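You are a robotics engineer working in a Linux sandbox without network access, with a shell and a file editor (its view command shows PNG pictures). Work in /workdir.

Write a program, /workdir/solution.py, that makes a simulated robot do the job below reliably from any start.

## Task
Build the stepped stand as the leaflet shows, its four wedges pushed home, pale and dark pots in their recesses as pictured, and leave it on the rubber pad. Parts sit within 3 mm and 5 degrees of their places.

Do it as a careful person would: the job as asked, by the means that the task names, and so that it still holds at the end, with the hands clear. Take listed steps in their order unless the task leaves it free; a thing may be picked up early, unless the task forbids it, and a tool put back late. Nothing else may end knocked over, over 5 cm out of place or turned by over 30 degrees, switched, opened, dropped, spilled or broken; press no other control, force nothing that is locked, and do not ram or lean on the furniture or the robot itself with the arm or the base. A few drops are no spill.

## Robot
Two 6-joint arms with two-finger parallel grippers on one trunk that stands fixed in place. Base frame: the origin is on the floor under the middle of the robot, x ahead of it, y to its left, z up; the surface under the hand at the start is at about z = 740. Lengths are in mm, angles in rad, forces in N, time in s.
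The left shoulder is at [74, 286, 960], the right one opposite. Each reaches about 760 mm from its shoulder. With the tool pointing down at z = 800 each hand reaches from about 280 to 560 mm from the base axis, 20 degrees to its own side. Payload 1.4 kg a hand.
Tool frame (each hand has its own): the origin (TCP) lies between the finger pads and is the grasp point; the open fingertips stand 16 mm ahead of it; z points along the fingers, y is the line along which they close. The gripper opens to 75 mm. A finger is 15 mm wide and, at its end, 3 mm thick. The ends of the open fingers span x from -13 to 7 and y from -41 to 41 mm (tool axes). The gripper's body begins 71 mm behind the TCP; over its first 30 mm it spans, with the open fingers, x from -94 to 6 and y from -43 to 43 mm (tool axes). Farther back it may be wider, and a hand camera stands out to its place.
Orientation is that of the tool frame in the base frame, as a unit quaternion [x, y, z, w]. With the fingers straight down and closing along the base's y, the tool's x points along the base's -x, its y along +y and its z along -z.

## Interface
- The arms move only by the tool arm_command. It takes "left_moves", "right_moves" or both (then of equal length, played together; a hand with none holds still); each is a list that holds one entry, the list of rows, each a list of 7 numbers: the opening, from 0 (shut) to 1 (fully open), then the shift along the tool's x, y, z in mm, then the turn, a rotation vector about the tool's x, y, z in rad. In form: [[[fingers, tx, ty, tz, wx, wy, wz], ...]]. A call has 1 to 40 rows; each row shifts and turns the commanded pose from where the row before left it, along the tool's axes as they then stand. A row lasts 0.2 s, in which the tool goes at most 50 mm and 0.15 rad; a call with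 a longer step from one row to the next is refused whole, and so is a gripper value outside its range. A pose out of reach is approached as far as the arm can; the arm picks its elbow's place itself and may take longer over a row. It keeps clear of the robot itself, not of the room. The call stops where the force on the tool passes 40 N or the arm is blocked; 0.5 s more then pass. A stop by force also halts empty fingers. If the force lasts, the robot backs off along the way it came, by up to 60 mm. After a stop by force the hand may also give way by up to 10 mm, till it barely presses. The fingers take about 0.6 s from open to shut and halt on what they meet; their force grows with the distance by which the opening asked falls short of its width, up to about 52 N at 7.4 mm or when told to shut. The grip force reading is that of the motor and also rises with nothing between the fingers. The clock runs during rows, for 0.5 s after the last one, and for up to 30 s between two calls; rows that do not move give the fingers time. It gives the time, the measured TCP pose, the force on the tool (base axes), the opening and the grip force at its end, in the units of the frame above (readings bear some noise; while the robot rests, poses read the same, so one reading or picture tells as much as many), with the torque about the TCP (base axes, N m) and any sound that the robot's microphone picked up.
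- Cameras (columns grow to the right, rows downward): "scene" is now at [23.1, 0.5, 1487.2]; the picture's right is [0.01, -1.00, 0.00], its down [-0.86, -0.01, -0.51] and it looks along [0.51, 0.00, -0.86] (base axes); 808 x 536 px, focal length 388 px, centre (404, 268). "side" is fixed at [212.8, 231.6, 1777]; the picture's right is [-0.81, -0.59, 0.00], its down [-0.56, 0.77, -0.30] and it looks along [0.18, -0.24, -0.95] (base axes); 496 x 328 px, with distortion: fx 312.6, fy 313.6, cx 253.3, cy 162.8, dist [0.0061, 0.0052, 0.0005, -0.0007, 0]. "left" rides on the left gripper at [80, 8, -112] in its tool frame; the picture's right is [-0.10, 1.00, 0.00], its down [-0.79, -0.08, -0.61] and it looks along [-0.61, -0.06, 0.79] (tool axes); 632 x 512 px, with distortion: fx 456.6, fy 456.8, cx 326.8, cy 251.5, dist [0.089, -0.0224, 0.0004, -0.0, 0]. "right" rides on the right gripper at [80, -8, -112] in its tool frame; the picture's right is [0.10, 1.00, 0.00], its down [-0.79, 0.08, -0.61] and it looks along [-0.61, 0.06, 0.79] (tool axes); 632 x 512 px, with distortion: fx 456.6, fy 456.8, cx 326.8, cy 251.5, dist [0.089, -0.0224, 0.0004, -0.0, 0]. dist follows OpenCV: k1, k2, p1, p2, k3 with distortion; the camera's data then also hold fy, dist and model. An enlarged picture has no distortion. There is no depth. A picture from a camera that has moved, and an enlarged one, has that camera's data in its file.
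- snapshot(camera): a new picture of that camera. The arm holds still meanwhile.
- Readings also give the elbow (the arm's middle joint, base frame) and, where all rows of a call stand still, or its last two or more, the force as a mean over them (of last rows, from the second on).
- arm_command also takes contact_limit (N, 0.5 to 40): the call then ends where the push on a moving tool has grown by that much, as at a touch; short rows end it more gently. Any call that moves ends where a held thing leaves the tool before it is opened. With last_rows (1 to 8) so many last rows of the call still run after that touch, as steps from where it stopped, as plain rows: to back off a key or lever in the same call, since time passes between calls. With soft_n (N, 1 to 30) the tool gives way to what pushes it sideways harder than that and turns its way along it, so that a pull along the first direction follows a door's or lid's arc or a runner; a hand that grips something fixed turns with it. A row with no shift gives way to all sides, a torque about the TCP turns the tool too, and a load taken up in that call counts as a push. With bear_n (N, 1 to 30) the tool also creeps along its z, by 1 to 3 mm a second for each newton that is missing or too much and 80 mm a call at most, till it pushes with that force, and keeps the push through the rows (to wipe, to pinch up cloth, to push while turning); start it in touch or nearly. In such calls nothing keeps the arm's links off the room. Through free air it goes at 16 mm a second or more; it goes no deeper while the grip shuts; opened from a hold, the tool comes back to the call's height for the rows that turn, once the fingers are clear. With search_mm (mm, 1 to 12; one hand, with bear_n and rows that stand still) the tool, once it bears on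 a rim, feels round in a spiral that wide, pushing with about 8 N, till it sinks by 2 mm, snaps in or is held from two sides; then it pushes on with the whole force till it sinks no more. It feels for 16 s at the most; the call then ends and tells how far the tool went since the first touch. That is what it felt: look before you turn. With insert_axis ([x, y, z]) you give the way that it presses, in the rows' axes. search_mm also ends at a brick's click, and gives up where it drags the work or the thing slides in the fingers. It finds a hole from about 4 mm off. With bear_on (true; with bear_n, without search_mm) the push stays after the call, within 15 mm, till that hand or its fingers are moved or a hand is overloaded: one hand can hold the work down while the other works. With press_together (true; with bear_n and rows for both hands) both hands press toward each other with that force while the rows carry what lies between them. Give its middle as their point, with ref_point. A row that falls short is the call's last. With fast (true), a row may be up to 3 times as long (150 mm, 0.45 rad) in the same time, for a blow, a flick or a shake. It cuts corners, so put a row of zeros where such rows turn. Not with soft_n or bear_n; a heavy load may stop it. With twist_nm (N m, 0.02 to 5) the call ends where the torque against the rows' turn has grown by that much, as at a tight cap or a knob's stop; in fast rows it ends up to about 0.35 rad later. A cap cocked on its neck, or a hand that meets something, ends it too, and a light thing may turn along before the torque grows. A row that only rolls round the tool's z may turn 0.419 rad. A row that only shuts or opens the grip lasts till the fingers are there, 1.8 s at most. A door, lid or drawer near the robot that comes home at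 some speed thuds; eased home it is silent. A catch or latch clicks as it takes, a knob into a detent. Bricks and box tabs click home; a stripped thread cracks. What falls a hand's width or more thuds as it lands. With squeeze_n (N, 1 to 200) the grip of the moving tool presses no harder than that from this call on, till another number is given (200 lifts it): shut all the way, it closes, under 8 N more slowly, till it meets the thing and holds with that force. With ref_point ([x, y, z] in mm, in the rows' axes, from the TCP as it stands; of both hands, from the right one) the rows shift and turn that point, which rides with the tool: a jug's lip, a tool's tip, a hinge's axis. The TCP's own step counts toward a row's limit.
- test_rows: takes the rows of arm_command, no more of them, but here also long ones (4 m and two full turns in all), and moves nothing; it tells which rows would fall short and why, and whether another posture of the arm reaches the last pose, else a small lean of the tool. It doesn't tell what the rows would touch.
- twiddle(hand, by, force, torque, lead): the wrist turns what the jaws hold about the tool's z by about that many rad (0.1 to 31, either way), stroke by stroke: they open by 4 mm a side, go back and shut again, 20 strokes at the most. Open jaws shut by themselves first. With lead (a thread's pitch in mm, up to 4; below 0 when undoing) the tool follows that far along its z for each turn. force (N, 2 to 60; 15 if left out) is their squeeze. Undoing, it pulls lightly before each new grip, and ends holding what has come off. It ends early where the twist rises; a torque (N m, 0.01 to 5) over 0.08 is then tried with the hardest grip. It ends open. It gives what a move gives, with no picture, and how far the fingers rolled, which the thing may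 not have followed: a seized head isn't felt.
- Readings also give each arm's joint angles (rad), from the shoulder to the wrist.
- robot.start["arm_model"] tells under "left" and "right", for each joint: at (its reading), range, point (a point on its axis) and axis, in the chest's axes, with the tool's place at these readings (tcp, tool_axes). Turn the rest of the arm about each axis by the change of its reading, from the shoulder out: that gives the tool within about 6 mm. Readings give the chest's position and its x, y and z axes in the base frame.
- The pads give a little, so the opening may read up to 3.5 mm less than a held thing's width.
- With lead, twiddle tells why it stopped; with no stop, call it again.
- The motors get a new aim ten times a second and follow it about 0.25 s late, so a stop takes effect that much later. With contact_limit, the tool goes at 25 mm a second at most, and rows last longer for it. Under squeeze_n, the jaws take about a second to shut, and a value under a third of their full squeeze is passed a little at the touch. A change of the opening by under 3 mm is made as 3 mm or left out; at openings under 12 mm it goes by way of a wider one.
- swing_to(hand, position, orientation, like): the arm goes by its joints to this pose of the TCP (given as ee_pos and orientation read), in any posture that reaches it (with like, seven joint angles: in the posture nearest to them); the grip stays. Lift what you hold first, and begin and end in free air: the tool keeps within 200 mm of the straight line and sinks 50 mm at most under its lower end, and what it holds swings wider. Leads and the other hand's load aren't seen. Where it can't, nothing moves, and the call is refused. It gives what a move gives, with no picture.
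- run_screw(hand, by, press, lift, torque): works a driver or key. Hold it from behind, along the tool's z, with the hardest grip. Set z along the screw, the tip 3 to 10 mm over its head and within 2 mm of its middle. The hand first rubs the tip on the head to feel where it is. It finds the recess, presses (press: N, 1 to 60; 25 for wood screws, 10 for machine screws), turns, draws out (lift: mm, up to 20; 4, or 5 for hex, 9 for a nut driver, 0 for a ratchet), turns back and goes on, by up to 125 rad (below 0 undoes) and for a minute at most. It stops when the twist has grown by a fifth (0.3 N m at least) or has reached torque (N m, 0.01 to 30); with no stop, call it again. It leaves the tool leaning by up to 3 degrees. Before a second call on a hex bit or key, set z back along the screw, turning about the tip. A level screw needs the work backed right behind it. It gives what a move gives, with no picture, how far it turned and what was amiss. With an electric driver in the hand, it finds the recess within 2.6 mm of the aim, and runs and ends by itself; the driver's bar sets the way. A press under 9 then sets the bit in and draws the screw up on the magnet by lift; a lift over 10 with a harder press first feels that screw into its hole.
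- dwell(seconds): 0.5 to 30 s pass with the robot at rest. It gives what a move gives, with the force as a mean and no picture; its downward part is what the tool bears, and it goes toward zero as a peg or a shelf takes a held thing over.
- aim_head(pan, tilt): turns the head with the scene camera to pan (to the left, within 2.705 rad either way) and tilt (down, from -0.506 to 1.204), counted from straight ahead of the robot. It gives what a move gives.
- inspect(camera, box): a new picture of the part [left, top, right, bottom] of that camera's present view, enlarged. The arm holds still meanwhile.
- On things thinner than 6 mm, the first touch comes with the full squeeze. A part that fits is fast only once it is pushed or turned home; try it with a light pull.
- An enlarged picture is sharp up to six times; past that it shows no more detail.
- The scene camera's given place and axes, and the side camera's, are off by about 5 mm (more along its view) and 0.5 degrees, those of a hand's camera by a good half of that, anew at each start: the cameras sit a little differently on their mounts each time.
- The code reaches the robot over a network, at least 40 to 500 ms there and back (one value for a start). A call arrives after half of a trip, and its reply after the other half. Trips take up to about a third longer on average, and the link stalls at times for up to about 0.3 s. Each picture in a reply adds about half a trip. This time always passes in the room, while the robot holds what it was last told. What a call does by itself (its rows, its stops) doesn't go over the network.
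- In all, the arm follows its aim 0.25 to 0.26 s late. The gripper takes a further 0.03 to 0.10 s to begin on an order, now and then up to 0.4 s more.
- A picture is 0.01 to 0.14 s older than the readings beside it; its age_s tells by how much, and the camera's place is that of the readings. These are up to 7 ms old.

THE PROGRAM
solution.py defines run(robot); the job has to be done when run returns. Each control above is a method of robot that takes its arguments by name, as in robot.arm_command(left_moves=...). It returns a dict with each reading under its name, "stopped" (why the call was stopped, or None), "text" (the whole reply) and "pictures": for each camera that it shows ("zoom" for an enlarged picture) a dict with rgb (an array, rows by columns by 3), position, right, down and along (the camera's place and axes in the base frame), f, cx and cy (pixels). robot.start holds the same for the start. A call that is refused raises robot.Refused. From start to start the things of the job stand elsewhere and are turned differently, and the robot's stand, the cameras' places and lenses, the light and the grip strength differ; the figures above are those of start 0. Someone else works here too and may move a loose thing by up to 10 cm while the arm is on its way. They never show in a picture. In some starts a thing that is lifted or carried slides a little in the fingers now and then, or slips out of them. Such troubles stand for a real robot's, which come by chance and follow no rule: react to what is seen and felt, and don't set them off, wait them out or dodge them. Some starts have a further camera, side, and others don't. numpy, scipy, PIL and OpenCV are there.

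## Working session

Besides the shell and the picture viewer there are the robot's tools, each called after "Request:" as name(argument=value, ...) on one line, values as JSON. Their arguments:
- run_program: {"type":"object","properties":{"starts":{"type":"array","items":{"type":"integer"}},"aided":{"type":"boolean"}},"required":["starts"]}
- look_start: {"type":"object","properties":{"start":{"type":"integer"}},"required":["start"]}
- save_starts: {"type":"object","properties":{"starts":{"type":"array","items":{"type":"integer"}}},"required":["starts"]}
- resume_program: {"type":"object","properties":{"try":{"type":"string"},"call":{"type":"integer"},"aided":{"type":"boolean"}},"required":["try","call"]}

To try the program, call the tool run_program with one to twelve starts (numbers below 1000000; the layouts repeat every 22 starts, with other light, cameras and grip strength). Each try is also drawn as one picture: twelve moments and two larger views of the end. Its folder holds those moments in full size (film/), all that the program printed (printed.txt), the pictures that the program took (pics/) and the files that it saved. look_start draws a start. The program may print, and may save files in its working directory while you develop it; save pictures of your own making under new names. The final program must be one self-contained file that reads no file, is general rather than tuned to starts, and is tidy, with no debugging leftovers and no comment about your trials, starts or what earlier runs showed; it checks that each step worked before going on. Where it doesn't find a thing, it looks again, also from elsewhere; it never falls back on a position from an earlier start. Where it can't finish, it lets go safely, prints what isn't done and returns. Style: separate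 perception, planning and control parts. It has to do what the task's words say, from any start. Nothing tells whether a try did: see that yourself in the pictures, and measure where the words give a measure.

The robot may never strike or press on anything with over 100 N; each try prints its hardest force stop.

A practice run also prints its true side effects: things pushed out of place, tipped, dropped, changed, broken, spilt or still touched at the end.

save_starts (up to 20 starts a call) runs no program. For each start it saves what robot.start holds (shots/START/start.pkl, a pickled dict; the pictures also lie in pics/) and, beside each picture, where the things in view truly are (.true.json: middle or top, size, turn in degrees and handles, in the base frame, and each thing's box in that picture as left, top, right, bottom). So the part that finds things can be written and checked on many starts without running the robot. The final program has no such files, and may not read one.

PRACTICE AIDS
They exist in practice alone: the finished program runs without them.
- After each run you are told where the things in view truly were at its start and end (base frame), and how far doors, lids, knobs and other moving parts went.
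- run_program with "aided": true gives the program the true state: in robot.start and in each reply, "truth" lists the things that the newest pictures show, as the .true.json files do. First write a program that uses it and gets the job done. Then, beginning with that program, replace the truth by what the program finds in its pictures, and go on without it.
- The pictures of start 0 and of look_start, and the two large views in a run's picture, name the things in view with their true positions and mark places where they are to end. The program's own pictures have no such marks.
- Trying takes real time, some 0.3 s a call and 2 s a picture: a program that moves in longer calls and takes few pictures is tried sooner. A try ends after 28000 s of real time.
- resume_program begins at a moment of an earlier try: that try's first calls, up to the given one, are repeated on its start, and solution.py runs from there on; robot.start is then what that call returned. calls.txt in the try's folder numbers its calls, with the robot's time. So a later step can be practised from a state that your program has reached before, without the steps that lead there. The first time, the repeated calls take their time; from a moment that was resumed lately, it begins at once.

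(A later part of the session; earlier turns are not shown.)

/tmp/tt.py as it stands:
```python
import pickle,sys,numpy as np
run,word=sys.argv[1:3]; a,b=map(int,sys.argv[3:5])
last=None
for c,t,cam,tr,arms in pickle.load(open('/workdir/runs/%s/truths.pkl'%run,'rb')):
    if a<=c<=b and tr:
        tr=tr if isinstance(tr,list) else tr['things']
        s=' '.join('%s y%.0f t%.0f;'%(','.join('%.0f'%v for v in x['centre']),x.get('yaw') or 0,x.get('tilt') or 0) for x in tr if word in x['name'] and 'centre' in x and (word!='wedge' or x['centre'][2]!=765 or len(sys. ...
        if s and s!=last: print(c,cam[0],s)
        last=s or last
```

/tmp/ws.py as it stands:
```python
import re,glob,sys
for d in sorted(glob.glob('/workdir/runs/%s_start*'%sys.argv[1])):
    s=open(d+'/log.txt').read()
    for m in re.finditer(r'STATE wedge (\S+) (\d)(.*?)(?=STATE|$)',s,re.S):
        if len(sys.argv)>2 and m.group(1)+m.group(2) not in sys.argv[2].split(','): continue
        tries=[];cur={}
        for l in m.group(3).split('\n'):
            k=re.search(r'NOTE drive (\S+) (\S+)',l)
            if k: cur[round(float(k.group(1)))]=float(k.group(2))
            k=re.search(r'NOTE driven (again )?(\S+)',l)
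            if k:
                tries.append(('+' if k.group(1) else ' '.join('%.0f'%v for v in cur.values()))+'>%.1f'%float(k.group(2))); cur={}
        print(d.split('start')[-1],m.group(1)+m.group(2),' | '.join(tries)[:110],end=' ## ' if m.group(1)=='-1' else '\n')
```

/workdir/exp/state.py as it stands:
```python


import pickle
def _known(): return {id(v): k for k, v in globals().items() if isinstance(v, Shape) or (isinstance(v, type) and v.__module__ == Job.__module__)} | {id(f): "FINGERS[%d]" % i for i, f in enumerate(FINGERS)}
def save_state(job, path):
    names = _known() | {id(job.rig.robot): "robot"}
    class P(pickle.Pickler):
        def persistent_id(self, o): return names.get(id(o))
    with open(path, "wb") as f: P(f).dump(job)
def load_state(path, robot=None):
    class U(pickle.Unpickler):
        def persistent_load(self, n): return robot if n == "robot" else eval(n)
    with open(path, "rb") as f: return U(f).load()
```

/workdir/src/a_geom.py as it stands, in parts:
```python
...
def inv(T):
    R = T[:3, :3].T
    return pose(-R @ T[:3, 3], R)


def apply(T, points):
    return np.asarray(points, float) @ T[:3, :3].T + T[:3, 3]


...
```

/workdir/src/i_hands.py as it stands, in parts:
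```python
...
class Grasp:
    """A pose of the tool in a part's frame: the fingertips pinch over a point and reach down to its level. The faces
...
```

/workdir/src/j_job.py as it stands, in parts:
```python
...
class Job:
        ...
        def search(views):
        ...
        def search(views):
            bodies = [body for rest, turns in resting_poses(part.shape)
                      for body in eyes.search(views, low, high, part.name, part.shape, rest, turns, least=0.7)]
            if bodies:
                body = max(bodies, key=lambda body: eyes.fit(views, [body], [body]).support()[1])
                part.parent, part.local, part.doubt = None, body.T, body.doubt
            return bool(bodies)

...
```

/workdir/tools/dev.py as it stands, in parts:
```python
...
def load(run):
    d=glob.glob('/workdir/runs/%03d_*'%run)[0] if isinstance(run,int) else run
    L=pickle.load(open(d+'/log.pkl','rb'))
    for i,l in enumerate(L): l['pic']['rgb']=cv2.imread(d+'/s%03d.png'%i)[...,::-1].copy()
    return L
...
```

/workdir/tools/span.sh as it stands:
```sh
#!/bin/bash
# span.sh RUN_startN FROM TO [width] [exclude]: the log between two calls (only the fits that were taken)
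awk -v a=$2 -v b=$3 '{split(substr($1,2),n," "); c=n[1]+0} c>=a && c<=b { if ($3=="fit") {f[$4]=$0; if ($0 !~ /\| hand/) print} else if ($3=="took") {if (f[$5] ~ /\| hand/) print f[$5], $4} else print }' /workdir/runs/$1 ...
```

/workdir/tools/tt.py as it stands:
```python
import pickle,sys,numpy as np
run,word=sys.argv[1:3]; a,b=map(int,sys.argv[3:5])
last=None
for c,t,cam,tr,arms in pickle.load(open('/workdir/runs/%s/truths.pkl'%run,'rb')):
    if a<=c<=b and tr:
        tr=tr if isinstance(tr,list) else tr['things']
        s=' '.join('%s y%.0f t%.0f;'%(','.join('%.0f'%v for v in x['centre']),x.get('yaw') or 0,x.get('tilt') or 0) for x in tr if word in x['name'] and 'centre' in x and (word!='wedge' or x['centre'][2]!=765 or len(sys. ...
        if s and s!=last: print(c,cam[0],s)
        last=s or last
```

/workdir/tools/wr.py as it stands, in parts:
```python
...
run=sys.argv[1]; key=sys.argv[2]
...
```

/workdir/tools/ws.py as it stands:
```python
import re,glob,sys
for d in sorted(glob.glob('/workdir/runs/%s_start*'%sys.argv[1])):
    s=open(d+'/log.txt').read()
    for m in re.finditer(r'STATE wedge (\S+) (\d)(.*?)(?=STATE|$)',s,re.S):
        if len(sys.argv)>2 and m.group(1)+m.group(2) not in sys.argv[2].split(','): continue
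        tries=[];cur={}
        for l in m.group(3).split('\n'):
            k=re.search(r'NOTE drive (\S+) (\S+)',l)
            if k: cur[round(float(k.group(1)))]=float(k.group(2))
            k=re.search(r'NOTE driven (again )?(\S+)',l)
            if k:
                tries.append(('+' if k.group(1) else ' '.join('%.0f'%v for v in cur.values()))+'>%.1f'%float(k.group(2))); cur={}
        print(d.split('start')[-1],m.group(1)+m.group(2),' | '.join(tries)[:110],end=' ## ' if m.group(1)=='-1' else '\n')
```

```bash
cd /workdir && for k in 10 -11 11; do python3 tools/wr.py 049_start59 $k | cut -c1-110 | head -14; echo; done; python3 tools/wr.py 049_start80 10 | cut -c1-110 | head -20
```

```text
371 line  [-0. 0.9 0. ] -1.83 | x0.8 out105.0 deep-1 tilt5 yaw+0 | s z772 t0 yaw1.0 | b t91 z847
379 driv  -2.25  | x-1.0 out105.0 deep-1 tilt5 yaw+1 | s z772 t1 yaw0.0 | b t90 z847
390 driv  again -1.50  | x-1.0 out105.0 deep0 tilt5 yaw+1 | s z773 t0 yaw0.0 | b t91 z847
402 driv  again -6.74  | x-1.1 out107.0 deep-5 tilt4 yaw+0 | s z773 t0 yaw1.0 | b t90 z846
416 driv  again -8.25  | x2.9 out112.0 deep-7 tilt4 yaw-1 | s z772 t0 yaw2.0 | b t90 z846
429 line  [ 0. 1.5 -0. ] -1.20 | x-0.2 out109.1 deep-1 tilt5 yaw+0 | s z772 t0 yaw2.0 | b t91 z847
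437 driv  -1.54  | x-0.2 out108.1 deep0 tilt3 yaw+0 | s z773 t1 yaw2.0 | b t92 z847
449 driv  again -5.74  | x-2.1 out113.1 deep-5 tilt3 yaw+0 | s z772 t1 yaw2.0 | b t90 z846
461 driv  again -6.36  | x1.2 out119.1 deep-5 tilt2 yaw-1 | s z773 t0 yaw3.0 | b t90 z846
480 driv  again 27.47  | x-17.9 out111.4 deep29 tilt3 yaw+5 | s z773 t0 yaw-2.0 | b t93 z847
491 driv  30.63  | x-16.9 out110.5 deep32 tilt3 yaw+4 | s z773 t0 yaw-2.0 | b t94 z847
496 left  wedge True 30.65 [ 0.5 -0.6 -12.3 | x-20.8 out110.1 deep35 tilt1 yaw+6 | s z773 t0 yaw-3.0 | b t93 z

534 line  [ 0.2 -0.3 0. ] -1.33 | x-0.0 out114.0 deep-1 tilt4 yaw+0 | s z772 t0 yaw-1.0 | b t86 z847
542 driv  -0.65  | x-0.0 out114.0 deep0 tilt4 yaw-1 | s z773 t0 yaw-1.0 | b t88 z847
552 driv  again -1.22  | x-0.0 out112.0 deep-1 tilt6 yaw+0 | s z772 t0 yaw-1.0 | b t85 z847
574 left  wedge True 37.91 [ 2.1 0. -19.7]  | x11.2 out131.5 deep38 tilt2 yaw+2 | s z772 t0 yaw-4.0 | b t87 z8

657 line  [0.2 1. 0. ] -2.86 | x-0.6 out104.9 deep-1 tilt5 yaw-1 | s z773 t0 yaw-8.0 | b t96 z847
665 driv  -1.09  | x0.5 out104.1 deep-1 tilt5 yaw-1 | s z772 t0 yaw-8.0 | b t91 z847
675 driv  again -4.05  | x-0.2 out103.2 deep-4 tilt6 yaw-1 | s z772 t0 yaw-9.0 | b t94 z847
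688 driv  again 30.99  | x20.5 out100.8 deep32 tilt5 yaw-7 | s z772 t0 yaw-2.0 | b t92 z847
698 driv  30.96  | x18.8 out100.1 deep32 tilt4 yaw-6 | s z772 t0 yaw-3.0 | b t92 z847
703 left  wedge True 30.02 [ 0.4 -0.8 -11.6 | x20.5 out100.8 deep34 tilt5 yaw-7 | s z772 t0 yaw-2.0 | b t90 z8

388 line  [-0. -0.3 0. ] -0.85 | x0.7 out105.0 deep0 tilt2 yaw+1 | s z772 t0 yaw2.0 | b t90 z846
396 driv  -0.64  | x0.6 out104.0 deep0 tilt2 yaw+1 | s z772 t0 yaw2.0 | b t90 z846
406 driv  again -4.09  | x0.8 out101.0 deep-4 tilt2 yaw+2 | s z772 t0 yaw1.0 | b t92 z847
420 driv  again 33.34  | x-20.0 out115.7 deep33 tilt14 yaw+4 | s z772 t0 yaw-1.0 | b t90 z846
429 driv  31.10  | x-19.9 out112.1 deep33 tilt14 yaw+4 | s z772 t0 yaw-3.0 | b t90 z847
434 left  wedge True 33.11 [ 5.1 0.7 -15.2] | x-21.2 out117.1 deep34 tilt0 yaw+4 | s z772 t0 yaw-3.0 | b t90 z
```

```bash
cd /workdir && cat > tools/w0.py <<'E'
import sys,glob,subprocess,re,numpy as np
for d in sorted(glob.glob('/workdir/runs/%s_start*'%sys.argv[1])):
    r=[]
    for k in ('-10','10','-11','11'):
        o=subprocess.run(['python3','/workdir/tools/wr.py',d.split('/')[-1],k],capture_output=True,text=True).stdout.split('\n')
        m=re.search(r'line +\[ *(\S+) +(\S+).*\| x(\S+) out(\S+) deep\S+ tilt(\d+)',o[0])
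        n=re.search(r'driv +(\S+)',o[1]) if len(o)>1 else None
        if m:
            side=-1 if k[0]=='-' else 1
            tip=float(m[4])-20.5*np.sin(np.radians(int(m[5]))); r.append('%3s x%+.1f tip%5.1f err%+.1f t%s >%4.1f'%(k,float(m[3])-float(m[1]),tip,tip-99.5-side*float(m[2]),m[5],float(n[1]) if n else 0))
    if r: print(d[-2:],' | '.join(r))
E
python3 tools/w0.py 044; echo; python3 tools/w0.py 049
```

```text
24 -10 x-1.2 tip 98.6 err-0.2 t4 > 4.9 |  10 x+0.1 tip 98.9 err-0.0 t6 > 6.5 | -11 x+0.5 tip101.2 err+0.8 t5 > 1.5 |  11 x-0.2 tip100.9 err+1.6 t6 > 8.4
26 -10 x-0.3 tip 99.6 err-0.6 t4 > 5.1 |  10 x-1.4 tip100.6 err+1.9 t4 > 7.6 | -11 x-0.1 tip 98.9 err+0.7 t6 > 9.2 |  11 x+0.7 tip100.9 err+0.5 t6 >10.3
29 -10 x-1.0 tip 98.2 err-1.2 t5 > 3.3 |  10 x-0.3 tip100.5 err+1.3 t7 > 7.5 | -11 x-1.2 tip100.6 err+0.7 t4 > 0.8 |  11 x-1.1 tip100.6 err+1.4 t4 > 6.1
30 -10 x-1.2 tip 99.2 err-0.1 t5 > 6.9 |  10 x-0.5 tip101.2 err+0.5 t5 > 4.7 | -11 x-0.3 tip102.6 err+1.9 t4 >-1.0 |  11 x+0.7 tip100.2 err+0.9 t5 > 8.2
31 -10 x-0.2 tip 99.6 err-0.4 t4 > 7.4 |  10 x-0.2 tip100.2 err+1.2 t5 > 4.7 | -11 x-1.8 tip100.6 err+0.8 t4 >10.0 |  11 x+0.0 tip100.2 err+1.1 t5 > 8.7
32 -10 x-1.4 tip 98.6 err-0.4 t4 >-0.3
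33 -10 x-2.0 tip 99.2 err-0.5 t5 > 5.8 |  10 x+1.1 tip100.2 err+0.8 t5 > 3.9
35 -10 x-0.1 tip 98.6 err-0.7 t4 > 4.6 |  10 x+0.8 tip101.2 err+1.7 t5 > 5.4 | -11 x+0.1 tip 98.6 err-1.3 t4 > 7.7 |  11 x+1.4 tip 99.2 err+1.3 t5 > 1.5
58 -10 x-0.4 tip100.6 err+0.5 t4 > 4.2 |  10 x-1.6 tip101.2 err+1.2 t5 > 8.6 | -11 x-1.0 tip101.3 err+0.7 t2 > 1.6 |  11 x-0.4 tip100.3 err+1.9 t5 > 6.1

38 -10 x-0.1 tip 98.9 err-0.3 t3 > 5.3 |  10 x+0.0 tip100.6 err+1.2 t4 >-2.9 | -11 x+0.8 tip101.2 err+0.9 t5 > 3.4 |  11 x-0.1 tip100.2 err+1.1 t5 > 9.2
39 -10 x-0.2 tip100.6 err+0.3 t4 > 6.9 |  10 x+0.1 tip101.2 err+0.8 t5 > 3.5 | -11 x-0.6 tip100.2 err+0.2 t5 > 8.1 |  11 x+0.5 tip100.3 err+0.5 t5 >10.1
44 -10 x-0.5 tip 99.2 err-0.3 t5 > 7.8 |  10 x+0.4 tip 99.6 err+0.7 t4 >-3.2 | -11 x-0.1 tip 99.6 err+0.5 t4 >12.3 |  11 x-0.2 tip100.6 err+1.5 t4 > 9.9
45 -10 x-0.8 tip100.6 err-0.1 t4 > 7.9 |  10 x-0.2 tip 98.2 err-0.3 t5 >-2.1 | -11 x+0.7 tip100.2 err+0.8 t5 >11.5 |  11 x-1.3 tip100.9 err+1.0 t6 >-0.9
48 -10 x-1.1 tip100.9 err+0.3 t3 > 7.4 |  10 x+0.6 tip101.2 err+1.0 t5 > 4.7 | -11 x-0.8 tip 98.6 err+0.4 t4 >14.6 |  11 x-0.4 tip102.2 err+1.6 t5 > 7.1
49 -10 x-1.2 tip 99.6 err-0.2 t4 > 7.4 |  10 x-0.3 tip101.2 err+1.7 t5 > 6.8 | -11 x+0.1 tip 98.6 err-0.8 t4 >11.6 |  11 x-1.5 tip101.9 err+1.5 t6 > 9.3
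50 -10 x-0.9 tip 98.2 err-0.9 t5 > 9.1 |  10 x-0.4 tip100.9 err+1.3 t6 > 4.0 | -11 x-0.5 tip100.2 err+0.9 t5 >-1.7 |  11 x-0.7 tip101.2 err+1.3 t5 > 2.5
54 -10 x-0.4 tip 98.6 err-1.2 t4 > 1.0 |  10 x-0.4 tip101.9 err+1.9 t6 > 6.8 | -11 x-0.3 tip100.6 err+0.5 t4 > 8.2 |  11 x-0.1 tip102.2 err+1.2 t5 >-1.1
55 -10 x-1.2 tip 98.9 err-0.3 t3 > 6.1 |  10 x-1.1 tip 99.2 err+0.5 t5 > 7.2 | -11 x-1.3 tip 99.2 err+0.0 t5 > 2.7 |  11 x+0.4 tip100.9 err+0.3 t6 >12.0
59 -10 x-0.8 tip 98.2 err-1.1 t5 > 5.6 |  10 x+0.8 tip103.2 err+2.8 t5 >-2.2 | -11 x-0.2 tip112.6 err+12.8 t4 >-0.7 |  11 x-0.8 tip103.1 err+2.6 t5 >-1.1
69 -10 x+0.2 tip 98.6 err-0.9 t4 > 7.2 |  10 x-1.1 tip101.2 err+1.6 t5 > 5.4 | -11 x-0.6 tip 98.9 err-0.9 t6 > 3.9 |  11 x-0.6 tip102.9 err+3.7 t6 >-1.2
80 -10 x-0.1 tip 99.7 err-0.4 t4 > 5.3 |  10 x+0.7 tip104.3 err+5.1 t2 >-0.6 | -11 x-1.1 tip102.7 err+0.5 t4 >-5.4 |  11 x-1.2 tip 99.2 err+0.1 t5 >-0.8
```

```bash
cd /workdir && cat tools/replay.py; for s in 59 80; do a=$(grep "STATE wedge 1 0" runs/049_start$s/log.txt | sed 's/\[\([0-9]*\) .*/\1/'); N=40 tools/span.sh 049_start$s $((a+18)) $((a+66)) 170 "> (route|choose|fetch|easiest|park)| [lr] [0-9]* at|route|chose|> (above|spots|nearer)" | sed 's/; stand.*//' ; done
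```

```text
"""Feeds a run's recorded replies to the present code, from one of its saved states on."""
from dev import *
import os
class End(Exception): pass
class Replay:
    def __init__(s, run, call):
        s.dir='/workdir/runs/'+run; s.log=[]
        with open(s.dir+'/replies.pkl','rb') as f:
            while f.peek(1): s.log.append(pickle.load(f))
        files=sorted((p for p in glob.glob(s.dir+'/pics/*.png') if not os.path.basename(p).startswith('000')),key=lambda p:int(os.path.basename(p).split('_')[0]))
        for (n,name,r),p in zip([l for l in s.log if l[2]['pictures']][::-1],files[::-1]): r['file']=p
        s.log=[l for l in s.log if l[0]>call]; s.n=call; s.job=None; s.until=10**6
    def next(s,name):
        while s.log and s.log[0][0]<=s.until:
            if name=='arm_command' and s.log[0][1]!=name and s.last: return s.last
            s.n,kind,r=s.log.pop(0)
            if not r['pictures']: s.last=r
            if kind==name:
                for p in r['pictures'].values(): p['rgb']=cv2.imread(r['file'])[...,::-1].copy()
                return r
            if not r['pictures']:
                for a in s.job.rig.arms: a.take_in(r)
        raise End()
    last=None
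    def arm_command(s,**k): return s.next('arm_command')
    def aim_head(s,**k): return s.next('aim_head')
    def snapshot(s,camera): return s.next(camera)
    def inspect(s,camera,box): return s.next(camera)
TRUE=lambda w:''
def replay(run,call,until=10**6,verbose=True):
    r=Replay(run,call); r.until=until; r.job=job=load_state(r.dir+'/state_%d.pkl'%call,r)
    if verbose: Job.note=Hands.note=lambda self,*a:print(r.n,*[('%.2f'%v if isinstance(v,float) else v) for v in a])
    return job
def say(fit): print('  '+' '.join('%d/%.2f'%fit.support(view=v) for v in fit.views[:3]),'|','; '.join('%s %d/%.2f d%s %s'%(b.name,*fit.support(b),d[:3],np.degrees(d[3:])) for b,d in list(zip(fit.free,fit.state.reshape(-1,6)))[:3]))
np.set_printoptions(precision=1)
[341] fit 188 606/0.77 | hand 48/0.82 d[0.8 -0.1 0.8] [0.1 -0.5 -0.2]; wedge 48/0.82 d[0.4 0 -0.2] [0.2 -0 0 ] calm
[344] > let_go right
[349] fit 190 626/0.80 | hand 0/0.00 d[-0.3 -0.6 0.1] [0 -0.2 -0 ]; wedge 79/0.85 d[2.1 0.3 0 ] [0.1 0.1 1.8] calm
[350] > find wedge
[351] fit 192 66/0.92 | wedge 66/0.92 d[-0.7 0.2 0 ] [-0 0 -1.2]
[351] fit 193 66/0.92 | wedge 66/0.92 d[-0.7 0.2 0 ] [-0 0 -1.3]
[351] > take left wedge 
[353] fit 194 559/0.82 | hand 0/0.00 d[0.5 -0.1 0.6] [0 -0.2 -0 ]; wedge 47/0.90 d[0.1 -0.2 -0 ] [0 1 -0] calm
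[356] fit 196 610/0.81 | hand 0/0.00 d[0.6 -0.2 0.5] [-0 -0.2 0.1]; wedge 61/0.92 d[-0.2 -0.1 0 ] [-0.1 -0.1 -0.1] calm
[361] fit 198 573/0.85 | hand 45/0.88 d[0.5 -0.3 0.5] [0.1 -0.2 0 ]; wedge 45/0.88 d[0.1 -0.2 0.1] [-0.3 0.3 -0 ] calm
[364] fit 200 469/0.80 645/0.88 | hand 101/0.88 d[1.2 0 -0.1] [-0.2 -0.1 -0.2]; wedge 101/0.88 d[-0.6 0.1 0.3] [0 -0.2 0.1]
[367] fit 202 386/0.79 577/0.87 | hand 84/0.91 d[-0.3 -0.4 0 ] [-0 -0.1 0.1]; wedge 84/0.91 d[-0.2 -0 -0 ] [-0 0.1 -0.1]
[371] fit 204 336/0.79 498/0.89 | hand 43/0.90 d[0.5 0.4 -0.1] [-0.1 -0.1 -0.1]; wedge 43/0.90 d[-0.1 0 0 ] [0.1 0.1 0 ]
[371] line [-0 0.9 0 ] -1.83
[372] drive 0.00 -1.84 [-0.3 -1.1 0 ] [0.4 -0.6 -0.2] [-2 4.6 11.2]
[373] drive 3.00 -1.33 [1.2 0.7 0 ] [0.2 -0.3 -0.5] [-2.2 2.6 11.2]
[374] drive 6.00 -0.50 [0.9 1.3 0 ] [-0.2 -0.1 -0 ] [-1.1 3 13.4]
[375] drive 9.00 0.21 [1.3 1.8 -0 ] [-0.2 -0.2 -0.4] [-2.2 3.8 17.4]
[376] drive 10 0.17 [1.4 1.4 -0 ] [-0.1 -0.1 -0.2] [-1.8 4.6 18.5]
[379] fit 206 320/0.79 517/0.89 | hand 49/0.90 d[0.3 -0.4 0.4] [0 -0.1 -0 ]; wedge 49/0.90 d[0 -0 -0] [0 0.4 0 ]
[379] driven -2.25 
[380] rocked -1.04 [-1.2 0.1 0 ]
[381] drive 0.00 -1.27 [-0.9 -1 0 ] [0.5 -0.6 -0.1] [-2.9 4.5 10.3]
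[382] drive 3.00 -0.86 [0.9 0.6 0 ] [0.1 -0.3 -0.4] [-1.3 2.6 9 ]
[383] drive 6.00 -0.24 [0.9 0.8 0 ] [-0.2 0.1 -0.2] [-1.6 3.1 13.1]
[384] drive 9.00 0.24 [0.8 1 -0 ] [-0.1 -0.1 0.1] [-2.3 3.6 16.1]
[385] drive 13.50 3.00 [-0.1 3.8 -0 ] [-0.2 -0.5 -0.5] [-2.2 4.1 18.8]
[386] drive 13.50 3.73 [-0.4 3.6 -0 ] [-0.3 -0.3 -0.2] [-1 4.1 20.5]
[387] drive 14.50 4.36 [-0.2 4.1 -0 ] [-0.3 -0.1 -0.2] [-1.7 4.9 22.8]
[338] fit 186 649/0.77 | hand 53/0.81 d[0.8 0.2 0.3] [-0.1 0 0.2]; wedge 53/0.81 d[0.6 -0.1 0.5] [0.3 0.1 -0.2] calm
[340] fit 188 583/0.79 | hand 51/0.79 d[0.1 -0.2 0.7] [0 -0.3 -0.1]; wedge 51/0.79 d[0.7 -0 -0.2] [-0 -0.3 -0.2] calm
[345] > let_go right
[350] fit 190 602/0.83 | hand 0/0.00 d[0 -1 1.2] [-0.1 -0 -0.2]; wedge 69/0.87 d[2.3 -0.4 0 ] [0.1 0 1.5] calm
[351] > find wedge
[352] fit 192 114/0.86 | wedge 114/0.86 d[0.4 0.1 -0 ] [-0 0 -1.6]
[352] fit 193 114/0.86 | wedge 114/0.86 d[0.5 0 -0 ] [-0.1 -0 -1.7]
[352] > take left wedge 
[354] fit 194 262/0.85 | hand 0/0.00 d[0.1 -0.3 1 ] [-0 -0 0.1]; wedge 37/0.95 d[2.3 0 0.1] [-0.2 1 1.1] calm
[359] fit 196 367/0.82 | hand 0/0.00 d[1.3 0.4 0.7] [0.5 -0.2 0.1]; wedge 44/0.83 d[-0.1 0.7 -0 ] [-0.2 0.2 -0.1] calm
[368] fit 198 361/0.83 | hand 37/0.86 d[1.2 0.4 0.7] [0.2 -0.2 0.1]; wedge 37/0.86 d[0.6 -0.1 -0.2] [-0.1 -0.5 -0 ] calm
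[371] fit 202 318/0.77 775/0.81 | hand 95/0.79 d[-0.1 0.3 1.3] [-0.4 -0.2 -0.2]; wedge 95/0.79 d[-0.2 0.1 0.4] [0.1 -2.5 -0.5]
[374] fit 205 250/0.79 740/0.83 | hand 88/0.89 d[0.9 0.6 -0.1] [0 -0.1 0.2]; wedge 88/0.89 d[-4.7 0.2 0.9] [0.1 3.7 -0.6]
[379] fit 206 227/0.76 720/0.81 | hand 77/0.76 d[0.1 1.1 0.1] [-0.1 -0.1 0.2]; wedge 77/0.76 d[-0.2 -0.1 0.4] [-0 -0.2 -0.2]
[379] line [1.9 0.5 0 ] -1.91
[382] fit 208 265/0.80 713/0.81 | hand 108/0.83 d[0.4 -0.2 0.1] [-0 -0 0]; wedge 108/0.83 d[-0.7 -0.1 -0.1] [-0.1 0.6 -0.3]
[382] line [2.6 1.1 0 ] -1.61
[385] fit 212 229/0.74 687/0.81 | hand 63/0.70 d[-0.1 0.1 0.2] [-0.1 -0.2 -0 ]; wedge 63/0.70 d[1.1 0.2 -0.1] [0.1 -6.6 0.3]
[385] line [-1 -4.5 0 ] -1.62
```

```bash
cd /workdir && cat > tools/wg.py <<'E'
"""wg.py RUN: where a wedge truly sat in the left hand (along its width, thickness and length, from the planned grasp)"""
import sys,pickle,numpy as np,glob,re
exec(''.join(open(f).read() for f in sorted(glob.glob('/workdir/src/*.py')))+open('/workdir/exp/state.py').read())
np.set_printoptions(precision=1,suppress=True,linewidth=200)
for d in sorted(glob.glob('/workdir/runs/%s*'%sys.argv[1])):
  log=open(d+'/log.txt').read()
  try: tr=[(c,cam,t if isinstance(t,list) else t['things'],arms) for c,_,cam,t,arms in pickle.load(open(d+'/truths.pkl','rb')) if t]
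  except Exception: continue
  for m in re.finditer(r'\[(\d+) \d+s\] STATE wedge (1) (\d)(.*?)(?=STATE|$)',log,re.S):
    c0=int(m[1]); w=re.search(r'\[(\d+) \d+s\] NOTE watch \[ *(\S+) +(\S+)',m[4]); e=re.search(r'\[(\d+) \d+s\] NOTE line',m[4]); l=re.findall(r"lean (\d+)",m[4])
    if not(w and e): continue
    S=[x['centre'] for c,cam,t,a in tr if c==int(w[1]) for x in t if 'stretcher' in x['name']]
    B=[x['centre'] for c,cam,t,a in tr if c==int(w[1]) for x in t if 'board' in x['name']]
    off=np.array([float(w[2])-2.5-np.mean(S,0)[0],float(w[3])-np.mean(S,0)[1],0]) if len(S)==2 else None
    if off is None: continue
    G=Grasp((-0.8*(int(d.split('/')[-1][:3])>47),0,30),X,7,int(l[-1]),spare=12); out=[]
    for c,cam,t,a in tr:
        if c0<c<=int(e[1]) and cam=='left' and a['left'][1]:
            W=a['left'][0]@inv(G.T); ws=[x for x in t if x['name']=='wedge']
            if not ws: continue
            x=min(ws,key=lambda x:np.linalg.norm(x['centre']+off-W[:3,3])); p=apply(inv(W),np.array(x['centre'])+off)-(0,0,20.5)
            out.append('%+.1f,%+.1f'%(p[0],p[2]))
    print(d[-2:],m[3],'lean',l[-1],' '.join(out[:6]))
E
python3 tools/wg.py 049; python3 tools/wg.py 044
```

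```text
38 0 lean 56 -1.6,+1.1 -0.9,+1.3 -0.7,+2.0 -0.4,+2.2
38 1 lean 56 -2.4,-0.2 -1.6,-0.1 -2.6,+0.4 -2.3,+0.9
39 0 lean 56 -1.0,+0.6 -1.4,+0.3 +0.2,+0.8 -0.6,+0.4
39 1 lean 56 -1.4,+0.5 -2.3,+1.1 -2.3,+1.1 -2.4,+2.0
44 0 lean 56 -0.5,+0.2 +0.1,-0.4 +1.3,-0.5 +1.0,-1.1
44 1 lean 56 -3.3,+0.7 -2.0,-0.2 -1.9,-0.2 -1.8,-0.2
45 0 lean 56 -3.0,+0.2 -1.8,-0.1 -1.8,+0.6 -1.3,+0.3
45 1 lean 56 -2.8,-0.8 -0.0,-1.4 -1.0,-0.7 -2.2,+0.4
48 0 lean 56 -1.3,+1.7 -0.9,+1.7 -0.8,+1.8 -0.6,+3.1
48 1 lean 56 -1.6,+0.2 -0.2,-0.2 -0.7,+0.5 -1.6,+0.6
49 0 lean 56 -2.4,+0.6 -2.2,+0.1 -1.9,+0.7 -1.8,+0.8
49 1 lean 56 -2.6,+1.3 -2.1,+1.1 -2.1,+1.9 -1.8,+1.4
50 0 lean 56 -1.4,-0.0 -1.9,+0.4 -2.0,+0.6 -2.2,-0.2
50 1 lean 56 -1.8,-0.8 -2.2,-0.7 -1.6,-0.2 -1.5,-0.8
54 0 lean 56 -2.4,+2.0 -1.1,+2.4 -1.1,+2.4 -0.6,+2.4
54 1 lean 56 -2.4,-0.6 -1.4,-0.6 -0.7,+0.8 -1.7,+0.5
55 0 lean 56 -1.8,+0.2 -0.6,-0.4 -0.1,-0.1 +0.6,-0.5
55 1 lean 56 -0.9,-0.1 -0.7,+0.8 -2.4,+0.8 -0.9,+0.0
59 0 lean 38 -2.3,-0.2 -3.9,-0.8 -2.4,-0.2 -2.8,-0.4
59 1 lean 56 +3.0,-0.7 +10.9,-2.9 +10.9,-2.9 +8.5,-2.2 +9.2,-2.5 +9.6,-2.2
69 0 lean 56 -1.5,-0.1 -0.2,-0.3 -0.2,+0.3 +0.4,+0.5
69 1 lean 56 -6.0,-0.2 -3.9,-0.8 -5.1,+0.5 -4.6,+0.6
80 0 lean 56 -3.6,+2.5 -2.7,+2.3 -3.8,+2.8 -3.0,+3.4
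80 1 lean 48 -1.4,+0.5 +8.8,+1.6 +9.9,-0.4 +7.5,-0.5
24 0 lean 38 -0.5,+1.0 -0.9,+1.1 -0.5,+1.2 -0.3,+0.9
24 1 lean 56 -2.0,+0.1 -0.9,-0.3 -2.4,+0.5 -2.2,-0.0
26 0 lean 56 -1.0,+0.4 -1.5,-0.9 -0.5,-0.7 +0.1,+0.7
26 1 lean 56 -0.7,+1.1 -0.8,+0.1 -0.9,+0.5 -0.6,+0.7
29 0 lean 38 -1.4,-0.1 -0.9,-0.2 -0.3,-0.5 -0.7,+0.0
29 1 lean 56 -2.6,-0.5 -1.8,-0.7 -0.7,-0.1 -1.6,+0.1
30 0 lean 38 -1.4,-0.1 -1.4,+0.6 -1.3,-0.0 -0.2,-0.1
30 1 lean 56 -2.6,-0.4 -1.8,-0.0 -2.9,-0.4 -1.0,-0.4
31 0 lean 56 -0.2,+1.1 -1.9,-0.3 -1.2,+0.5 -0.0,+2.0
31 1 lean 56 -1.2,-0.1 -0.8,+0.0 -0.2,+0.2 -0.7,+0.4
33 0 lean 38 -0.4,+0.8 -0.1,+0.3 -0.4,+1.2 +0.5,+0.4
35 0 lean 56 -3.7,+1.1 -3.7,-0.9 -2.4,+0.9 -2.8,+0.4
35 1 lean 56 -2.5,+0.5 -1.1,+0.7 -2.2,+0.8 -1.0,+0.6
58 0 lean 36 -0.1,+1.7 -2.0,+0.9 -0.5,+1.0 +0.1,+1.1
58 1 lean 56 -3.8,+0.5 -3.8,-0.7 -4.7,-0.9 -2.5,+0.5
```

```bash
cd /workdir && python3 tools/wr.py 049_start54 -10 | cut -c1-110; python3 tools/wr.py 049_start55 -11 | cut -c1-110; python3 tools/tt.py 049_start54 wedge 300 700 | cut -c1-100 | awk 'NR%4==1' | head -12;  python3 tools/tt.py 049_start55 wedge 480 700 | cut -c1-130 | awk 'NR%3==1' | head -12; python3 tools/ws.py 049 | cut -c1-250
```

```text
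315 line  [-0.3 -0.3 0. ] -1.78 | x-0.7 out100.0 deep-1 tilt4 yaw-1 | s z772 t0 yaw1.0 | b t90 z847
323 driv  1.02  | x0.2 out102.0 deep3 tilt3 yaw-2 | s z773 t0 yaw1.0 | b t89 z847
334 driv  again 3.57  | x0.2 out102.0 deep6 tilt3 yaw-2 | s z773 t0 yaw1.0 | b t89 z847
345 driv  again 11.01  | x-0.8 out102.0 deep11 tilt6 yaw-1 | s z772 t0 yaw1.0 | b t90 z846
353 driv  12.87  | x-0.8 out101.0 deep13 tilt7 yaw+0 | s z773 t0 yaw1.0 | b t90 z846
363 driv  16.97  | x-0.8 out101.0 deep17 tilt8 yaw+1 | s z773 t1 yaw1.0 | b t90 z847
368 left  wedge True 15.63 [ 1. -0.2 2.8] [ | x-0.8 out101.0 deep16 tilt8 yaw+1 | s z772 t0 yaw1.0 | b t90 z84
494 line  [0.3 0.3 0. ] -2.99 | x-1.0 out101.0 deep-6 tilt5 yaw+2 | s z772 t0 yaw0.0 | b t86 z847
503 driv  2.69  | x-4.0 out101.0 deep-1 tilt4 yaw+2 | s z772 t0 yaw0.0 | b t88 z847
514 driv  again 9.12  | x0.0 out101.0 deep6 tilt3 yaw+2 | s z773 t0 yaw0.0 | b t90 z847
523 driv  17.39  | x0.0 out101.0 deep13 tilt5 yaw+1 | s z772 t0 yaw0.0 | b t90 z847
532 driv  18.82  | x-1.0 out101.0 deep15 tilt6 yaw+1 | s z773 t0 yaw0.0 | b t90 z847
537 left  wedge True 17.67 [-0.9 -1.5 0.9]  | x-1.0 out101.0 deep15 tilt6 yaw+1 | s z772 t0 yaw0.0 | b t90 z84
301 r 342,-173,852 y91 t4;
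311 r 342,-169,799 y90 t4;
344 r 340,-167,787 y90 t6;
388 r 340,-168,782 y92 t8; 465,-68,811 y1 t2;
416 l 340,-168,782 y92 t8; 338,41,812 y-89 t5;
429 l 340,-168,782 y92 t8; 337,37,798 y-88 t6;
472 r 339,-165,782 y91 t7; 337,35,778 y-89 t6; 569,-376,789 y1 t1;
502 r 338,-164,782 y91 t7; 337,36,779 y-89 t6; 461,-172,913 y-89 t4;
532 r 337,-164,782 y90 t7; 338,36,778 y-89 t6; 461,-166,779 y-91 t5;
567 r 337,-164,782 y90 t6; 339,36,778 y-89 t6; 461,-166,778 y-91 t5; 462,-68,809 y-1 t2;
596 l 337,-164,782 y90 t6; 339,36,778 y-89 t6; 461,-166,778 y-91 t5; 465,40,813 y-90 t5;
610 l 338,-164,782 y90 t6; 340,36,778 y-89 t6; 461,-166,778 y-91 t5; 464,38,798 y-90 t5;
480 r 338,-111,778 y89 t2; 339,88,778 y-89 t5; 338,-12,824 y90 t1;
490 r 338,-111,778 y89 t2; 339,88,778 y-89 t5; 461,-114,802 y-88 t5;
513 r 339,86,778 y-90 t5; 462,-116,793 y-88 t3;
536 r 337,-114,777 y88 t4; 339,86,778 y-89 t5; 461,-116,783 y-89 t6;
568 r 337,-114,778 y88 t4; 339,86,778 y-89 t5; 462,-116,783 y-89 t6; 465,-14,798 y0 t0;
584 l 337,-114,777 y88 t4; 339,86,778 y-89 t5; 462,-116,783 y-89 t6; 461,93,913 y-91 t4;
595 l 339,86,778 y-89 t5; 462,-116,783 y-89 t6; 461,86,799 y-90 t5;
611 l 339,87,778 y-89 t6; 463,-114,784 y-89 t5; 463,88,786 y-89 t5;
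626 l 339,87,778 y-89 t5; 463,-114,783 y-89 t5; 464,87,779 y-89 t6;
647 s 339,-113,778 y89 t4; 339,87,778 y-89 t5; 463,-114,783 y-89 t5; 464,87,779 y-89 t6;
695 s 339,-113,778 y89 t4; 339,87,778 y-89 t5; 463,-114,783 y-89 t5; 463,87,779 y-88 t6;
38 -10 -1 1 5 8 9>5.3 | 7 8 18 19 20>15.0 | 16 16 18 19 21 22>17.9 ## 38 10 -1 0 1 2 2>-2.9 | +>9.6 | 10 14 20 21 22>18.2 | 18 19 20 21 22 23>19.6
38 -11 2 4 5 7 7>3.4 | +>6.0 | 8 9 10 12 19>12.6 | 14 16 17 20 23 25>18.8 ## 38 11 -0 2 7 12 13>9.2 | 11 13 18 22 23>18.2
39 -10 3 5 8 9 9>6.9 | 12 19 20 20 21>18.8 ## 39 10 0 3 4 5 6>3.5 | +>5.8 | 6 8 11 19 20>14.9 | 16 17 17 18 21 22>17.4
39 -11 -1 0 6 10 12>8.1 | 10 11 16 21 21>17.1 | 19 19 20 21 22 23>19.3 ## 39 11 -0 4 7 13 14>10.1 | 11 13 20 22 23>17.6 | 18 19 21 22 24 25>19.3
44 -10 2 2 7 9 10>7.8 | 9 10 17 19 20>16.9 | 17 18 19 20 21 22>18.6 ## 44 10 -1 -0 1 1 2>-3.2 | +>11.9 | 13 20 21 22 23>19.2
44 -11 1 4 11 14 16>12.3 | 15 16 21 23 24>19.4 ## 44 11 1 2 7 12 13>9.9 | 11 14 18 19 20>16.3 | 17 17 19 20 21 23>17.7
45 -10 -0 1 8 10 10>7.9 | 10 11 19 20 20>17.2 | 18 19 19 20 21 21>18.0 ## 45 10 -1 -0 1 2 2>-2.1 | +>5.4 | 6 7 8 18 21>15.1 | 16 17 18 19 22 23>17.4
45 -11 2 3 9 13 13>11.5 | 12 16 21 22 22>20.1 ## 45 11 -0 1 1 3 3>-0.9 | +>-0.4 | +>6.6 | 9 11 18 20 21>15.3 | 16 17 18 19 21 24>15.8 | +>17.9
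48 -10 -0 4 9 10 10>7.4 | 9 18 18 19 20>15.5 | 18 19 20 21 22 23>19.1 ## 48 10 0 2 4 7 8>4.7 | 5 6 8 10 22>20.0
48 -11 3 5 10 11 17>14.6 | 16 17 18 23 24>22.9 ## 48 11 -1 -0 3 8 9>7.1 | 7 9 10 21 22>19.1
49 -10 2 5 8 10 10>7.4 | 9 19 20 21 22>19.6 ## 49 10 2 3 7 9 10>6.8 | 9 11 20 21 21>18.8
49 -11 1 3 9 13 14>11.6 | 14 16 20 21 22>19.6 ## 49 11 -1 -0 6 10 13>9.3 | 10 12 16 19 23>19.4
50 -10 2 4 8 10 10>9.1 | 13 18 19 21 22>18.4 ## 50 10 1 3 5 6 7>4.0 | 5 7 9 15 16>11.9 | 12 14 17 18 23 25>19.6
50 -11 0 1 1 2 2>-1.7 | +>11.7 | 13 14 15 17 21>19.3 ## 50 11 -1 -0 3 5 5>2.5 | +>8.3 | 10 11 12 18 19>15.6 | 16 17 18 18 20 22>17.2
54 -10 0 1 2 3 5>1.0 | +>3.6 | +>11.0 | 13 14 15 17 18>12.9 | 15 16 17 19 22 23>17.0 ## 54 10 3 6 7 9 11>6.8 | 7 17 21 22 23>19.2
54 -11 -1 0 7 11 13>8.2 | 11 15 19 21 23>17.6 | 18 19 20 21 23 25>19.5 ## 54 11 -2 -0 2 2 3>-1.1 | +>-0.3 | +>8.4 | 9 11 13 21 23>17.4 | 18 19 20 22 24 25>18.1
55 -10 0 1 7 9 9>6.1 | 8 9 18 18 20>15.4 | 16 17 19 20 22 23>19.4 ## 55 10 -0 2 7 9 9>7.2 | 8 9 19 20 21>18.0 | 19 19 20 20 22 23>19.2
55 -11 2 3 5 5 5>2.7 | +>9.1 | 11 12 13 15 21>17.4 | 17 18 19 20 22 23>18.8 ## 55 11 -1 0 6 13 15>12.0 | 13 14 18 20 23>18.2
59 -10 2 3 6 8 9>5.6 | 12 19 20 21 21>17.9 | 18 19 19 20 21 22>17.1 ## 59 10 -2 -1 -0 0 0>-2.2 | +>-1.5 | +>-6.7 | +>-8.2 | -2 -1 -0 1 1>-1.5 | +>-5.7 | +>-6.4 | +>27.5 | 22 29 34 35 34>3
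59 -11 -1 0 1 2 2>-0.7 | +>-1.2 ## 59 11 -2 -1 0 1 2>-1.1 | +>-4.0 | +>31.0 | 24 31 34 35 35>31.0
69 -10 3 6 7 9 10>7.2 | 15 18 18 19 20>16.7 | 19 19 20 20 21 21>18.2 ## 69 10 -0 2 3 7 7>5.4 | 5 7 10 16 23>18.6
69 -11 2 3 3 5 6>3.9 | +>6.6 | 8 9 9 11 16>12.6 | 14 15 15 17 21 22>19.2 ## 69 11 -2 -1 -0 1 1>-1.2 | +>8.1 | 8 10 10 11 12>7.9 | 8 10 10 14 18 20>15.0 | +>17.2
80 -10 1 1 3 7 7>5.3 | 6 7 7 18 19>17.1 | 18 19 19 20 21 21>16.8 ## 80 10 -1 0 1 2 2>-0.6 | +>-4.1 | +>33.3 | 29 32 34 35 36>31.1
80 -11 -5 -4 -4 -2 -2>-5.4 | +>-5.4 | +>-5.4 | +>-5.3 | -0 0 1 2 5>-0.8 | +>-0.9 | +>-0.9 | +>-1.1 | 0 1 2 3 3>-0.6 | ## 80 11 -0 1 2 3 3>-0.8 | +>-2.1 | +>11.2 | 12 14 15 17 21>15.4 | 16 17 18 19 21 22>15.4 | +>16.9
```

```bash
cd /workdir && for a in "38 10" "44 10" "45 10" "45 11" "54 11" "69 11" "50 -11"; do set -- $a; echo $a; python3 tools/wr.py 049_start$1 $2 | cut -c1-100 | head -3; c=$(python3 tools/wr.py 049_start$1 $2 | head -1 | cut -d' ' -f1); N=3 tools/span.sh 049_start$1 $((c+1)) $((c+3)) 100 " [lr] [0-9]* at" | head -2; done
```

```text
38 10
389 line  [-0.2 -0.1 0. ] -2.61 | x-0.2 out102.0 deep-2 tilt4 yaw+0 | s z772 t0 yaw1.0 | b t91 z847
398 driv  -2.93  | x-1.2 out101.0 deep-3 tilt4 yaw+0 | s z772 t1 yaw1.0 | b t91 z847
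410 driv  again 9.55  | x-0.2 out101.0 deep11 tilt3 yaw+1 | s z773 t0 yaw1.0 | b t90 z847
[390] drive 0.00 -0.49 [-1.8 -1.8 0 ] [0.6 -0.6 0.1] [-1.1 1.8 5.1]
[391] drive 0.00 -0.66 [-2 -2.3 0 ] [0.8 -0.6 0.3] [-0.8 1.7 3.4]
44 10
415 line  [-0.4 -0.6 0. ] -1.67 | x0.0 out101.0 deep-1 tilt4 yaw+0 | s z772 t0 yaw0.0 | b t90 z847
423 driv  -3.16  | x0.0 out101.0 deep-2 tilt5 yaw+0 | s z772 t0 yaw0.0 | b t90 z846
436 driv  again 11.88  | x0.0 out101.0 deep13 tilt4 yaw+1 | s z772 t0 yaw0.0 | b t90 z846
[416] drive 0.00 -0.95 [-2 -2.4 0 ] [0.6 -0.5 -0.1] [-1.1 2.2 4.9]
[417] drive 3.00 -0.10 [-1.4 -1.1 0 ] [0.6 -0.4 -0.1] [-0.7 1.2 6.8]
45 10
383 line  [ 0.2 -1. 0. ] -2.18 | x0.0 out100.0 deep-1 tilt5 yaw+0 | s z772 t0 yaw0.0 | b t91 z847
391 driv  -2.08  | x-1.0 out102.0 deep-1 tilt5 yaw+0 | s z772 t0 yaw0.0 | b t90 z846
402 driv  again 5.41  | x-0.2 out102.0 deep7 tilt5 yaw+0 | s z773 t0 yaw1.0 | b t90 z846
[384] drive 0.00 -1.09 [1.1 -1.6 0 ] [0.6 0.3 0.1] [-1.3 1.6 3.7]
[385] drive 3.00 -0.12 [1.5 0.1 0 ] [0.2 0 -0.3] [-0.2 1.4 5.5]
45 11
573 line  [-1.7 0.4 0. ] -1.09 | x-3.0 out103.0 deep-1 tilt6 yaw+1 | s z772 t0 yaw0.0 | b t90 z847
581 driv  -0.95  | x-2.0 out102.0 deep0 tilt6 yaw+1 | s z772 t0 yaw0.0 | b t90 z847
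591 driv  again -0.39  | x-1.5 out101.0 deep-1 tilt6 yaw+2 | s z772 t0 yaw-2.0 | b t90 z847
[574] drive 0.00 -0.41 [-1.8 -0.9 0 ] [0.3 -0.7 -0.1] [-2.2 2 3.5]
[575] drive 3.00 0.56 [-2 -0.4 -0 ] [0.5 -0.8 0 ] [-2 2 7.3]
54 11
611 line  [0.3 1.5 0. ] -1.19 | x0.2 out104.0 deep0 tilt5 yaw+1 | s z772 t0 yaw-1.0 | b t90 z846
619 driv  -1.13  | x1.2 out103.0 deep-1 tilt5 yaw+2 | s z772 t0 yaw-1.0 | b t90 z847
629 driv  again -0.26  | x0.2 out102.0 deep0 tilt6 yaw+1 | s z772 t0 yaw-1.0 | b t90 z847
[612] drive 0.00 -1.57 [0.3 -1.3 0 ] [0.5 -0.5 0.1] [-0.7 1.5 2.1]
[613] drive 3.00 -0.13 [0.6 0.5 0 ] [0.4 -0.4 -0.2] [-0.4 0.8 6 ]
69 11
546 line  [ 0.4 -0.3 0. ] -1.76 | x-0.2 out105.0 deep-1 tilt6 yaw+1 | s z772 t0 yaw1.0 | b t90 z847
554 driv  -1.20  | x-0.2 out104.0 deep-1 tilt5 yaw+0 | s z772 t1 yaw1.0 | b t90 z846
566 driv  again 8.11  | x-1.2 out102.0 deep7 tilt5 yaw-1 | s z772 t0 yaw1.0 | b t90 z847
[547] drive 0.00 -2.01 [1.3 -0.8 0 ] [0.6 0.2 0.1] [-0.4 1.3 3.4]
[548] drive 3.00 -1.15 [1.5 -0.2 0 ] [0.3 0.4 -0.2] [-0.3 1.2 5.9]
50 -11
432 line  [-0.3 0.2 0. ] -1.29 | x-0.8 out102.0 deep-2 tilt5 yaw+0 | s z772 t0 yaw1.0 | b t90 z846
440 driv  -1.68  | x-4.8 out101.9 deep-2 tilt6 yaw+0 | s z772 t0 yaw1.0 | b t90 z846
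452 driv  again 11.72  | x1.0 out101.0 deep12 tilt5 yaw+1 | s z773 t0 yaw0.0 | b t90 z847
[433] drive 0.00 0.27 [-1.5 0.3 -0 ] [-0.1 -0.3 -0.1] [-0.3 -0.1 3.1]
[434] drive 3.00 0.63 [-1.3 -0.6 -0 ] [0.1 -0.4 0.3] [0.4 -1 6.4]
```

```bash
cd /workdir && grep -n "^def spread" -A22 src/*.py | cut -d- -f3- | cut -c1-140; grep -n "def support" -A8 src/d_vision.py | cut -c1-140; grep -n "def keep" -A9 src/d_vision.py | cut -c1-140
```

```text
src/d_vision.py:5:def spread(shift, turn):
    """Covariance of a pose from standard deviations in mm and degrees along its own axes."""
    return np.diag(np.concatenate([np.broadcast_to(shift, 3), np.radians(np.broadcast_to(turn, 3))]).astype(float) ** 2)


def along(doubt, T):
    """A covariance that is given along the outer axes, along those of a pose."""
    back = block_diag(*[T[:3, :3].T] * 2)
    return back @ doubt @ back.T


def hinged(doubt, point):
    """The same covariance with its turns taken about a point of the body."""
    lever = np.block([[np.eye(3), skew(point)], [np.zeros((3, 3)), np.eye(3)]])
    return lever @ doubt @ lever.T


class Body:
    """A rigid thing. Its pose is held relative to what carries it. Two covariances along its own axes tell how well
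    that pose is known (doubt) and how far it goes off if the thing is disturbed (surprise)."""

    def __init__(self, name, shape, local, parent=None, doubt=None):
        self.name, self.shape, self.local, self.parent = name, shape, local, parent
264:    def support(self, body=None, view=None):
265-        """How many crease points were in sight, and their mean edge strength; those between like colours count less."""
266-        weights = [(body in [None] + t.body.chain() and view in (None, t.view)) * t.telling for t in self.traces]
267-        weights = np.concatenate(weights + [[]])
268-        count = np.count_nonzero(weights)
269-        return count, float(self.votes @ weights / weights.sum()) if count else 0.0
270-
271-    def keep(self):
272-        for i, body in enumerate(self.free):
271:    def keep(self):
272-        for i, body in enumerate(self.free):
273-            body.doubt = self.posterior[6 * i:6 * i + 6, 6 * i:6 * i + 6] + spread(0.03, 0.01)
274-
275-    def undo(self):
276-        self.found = self.state
277-        self._set(np.zeros_like(self.state))
278-
279-    def redo(self):
280-        self._set(self.found)
```

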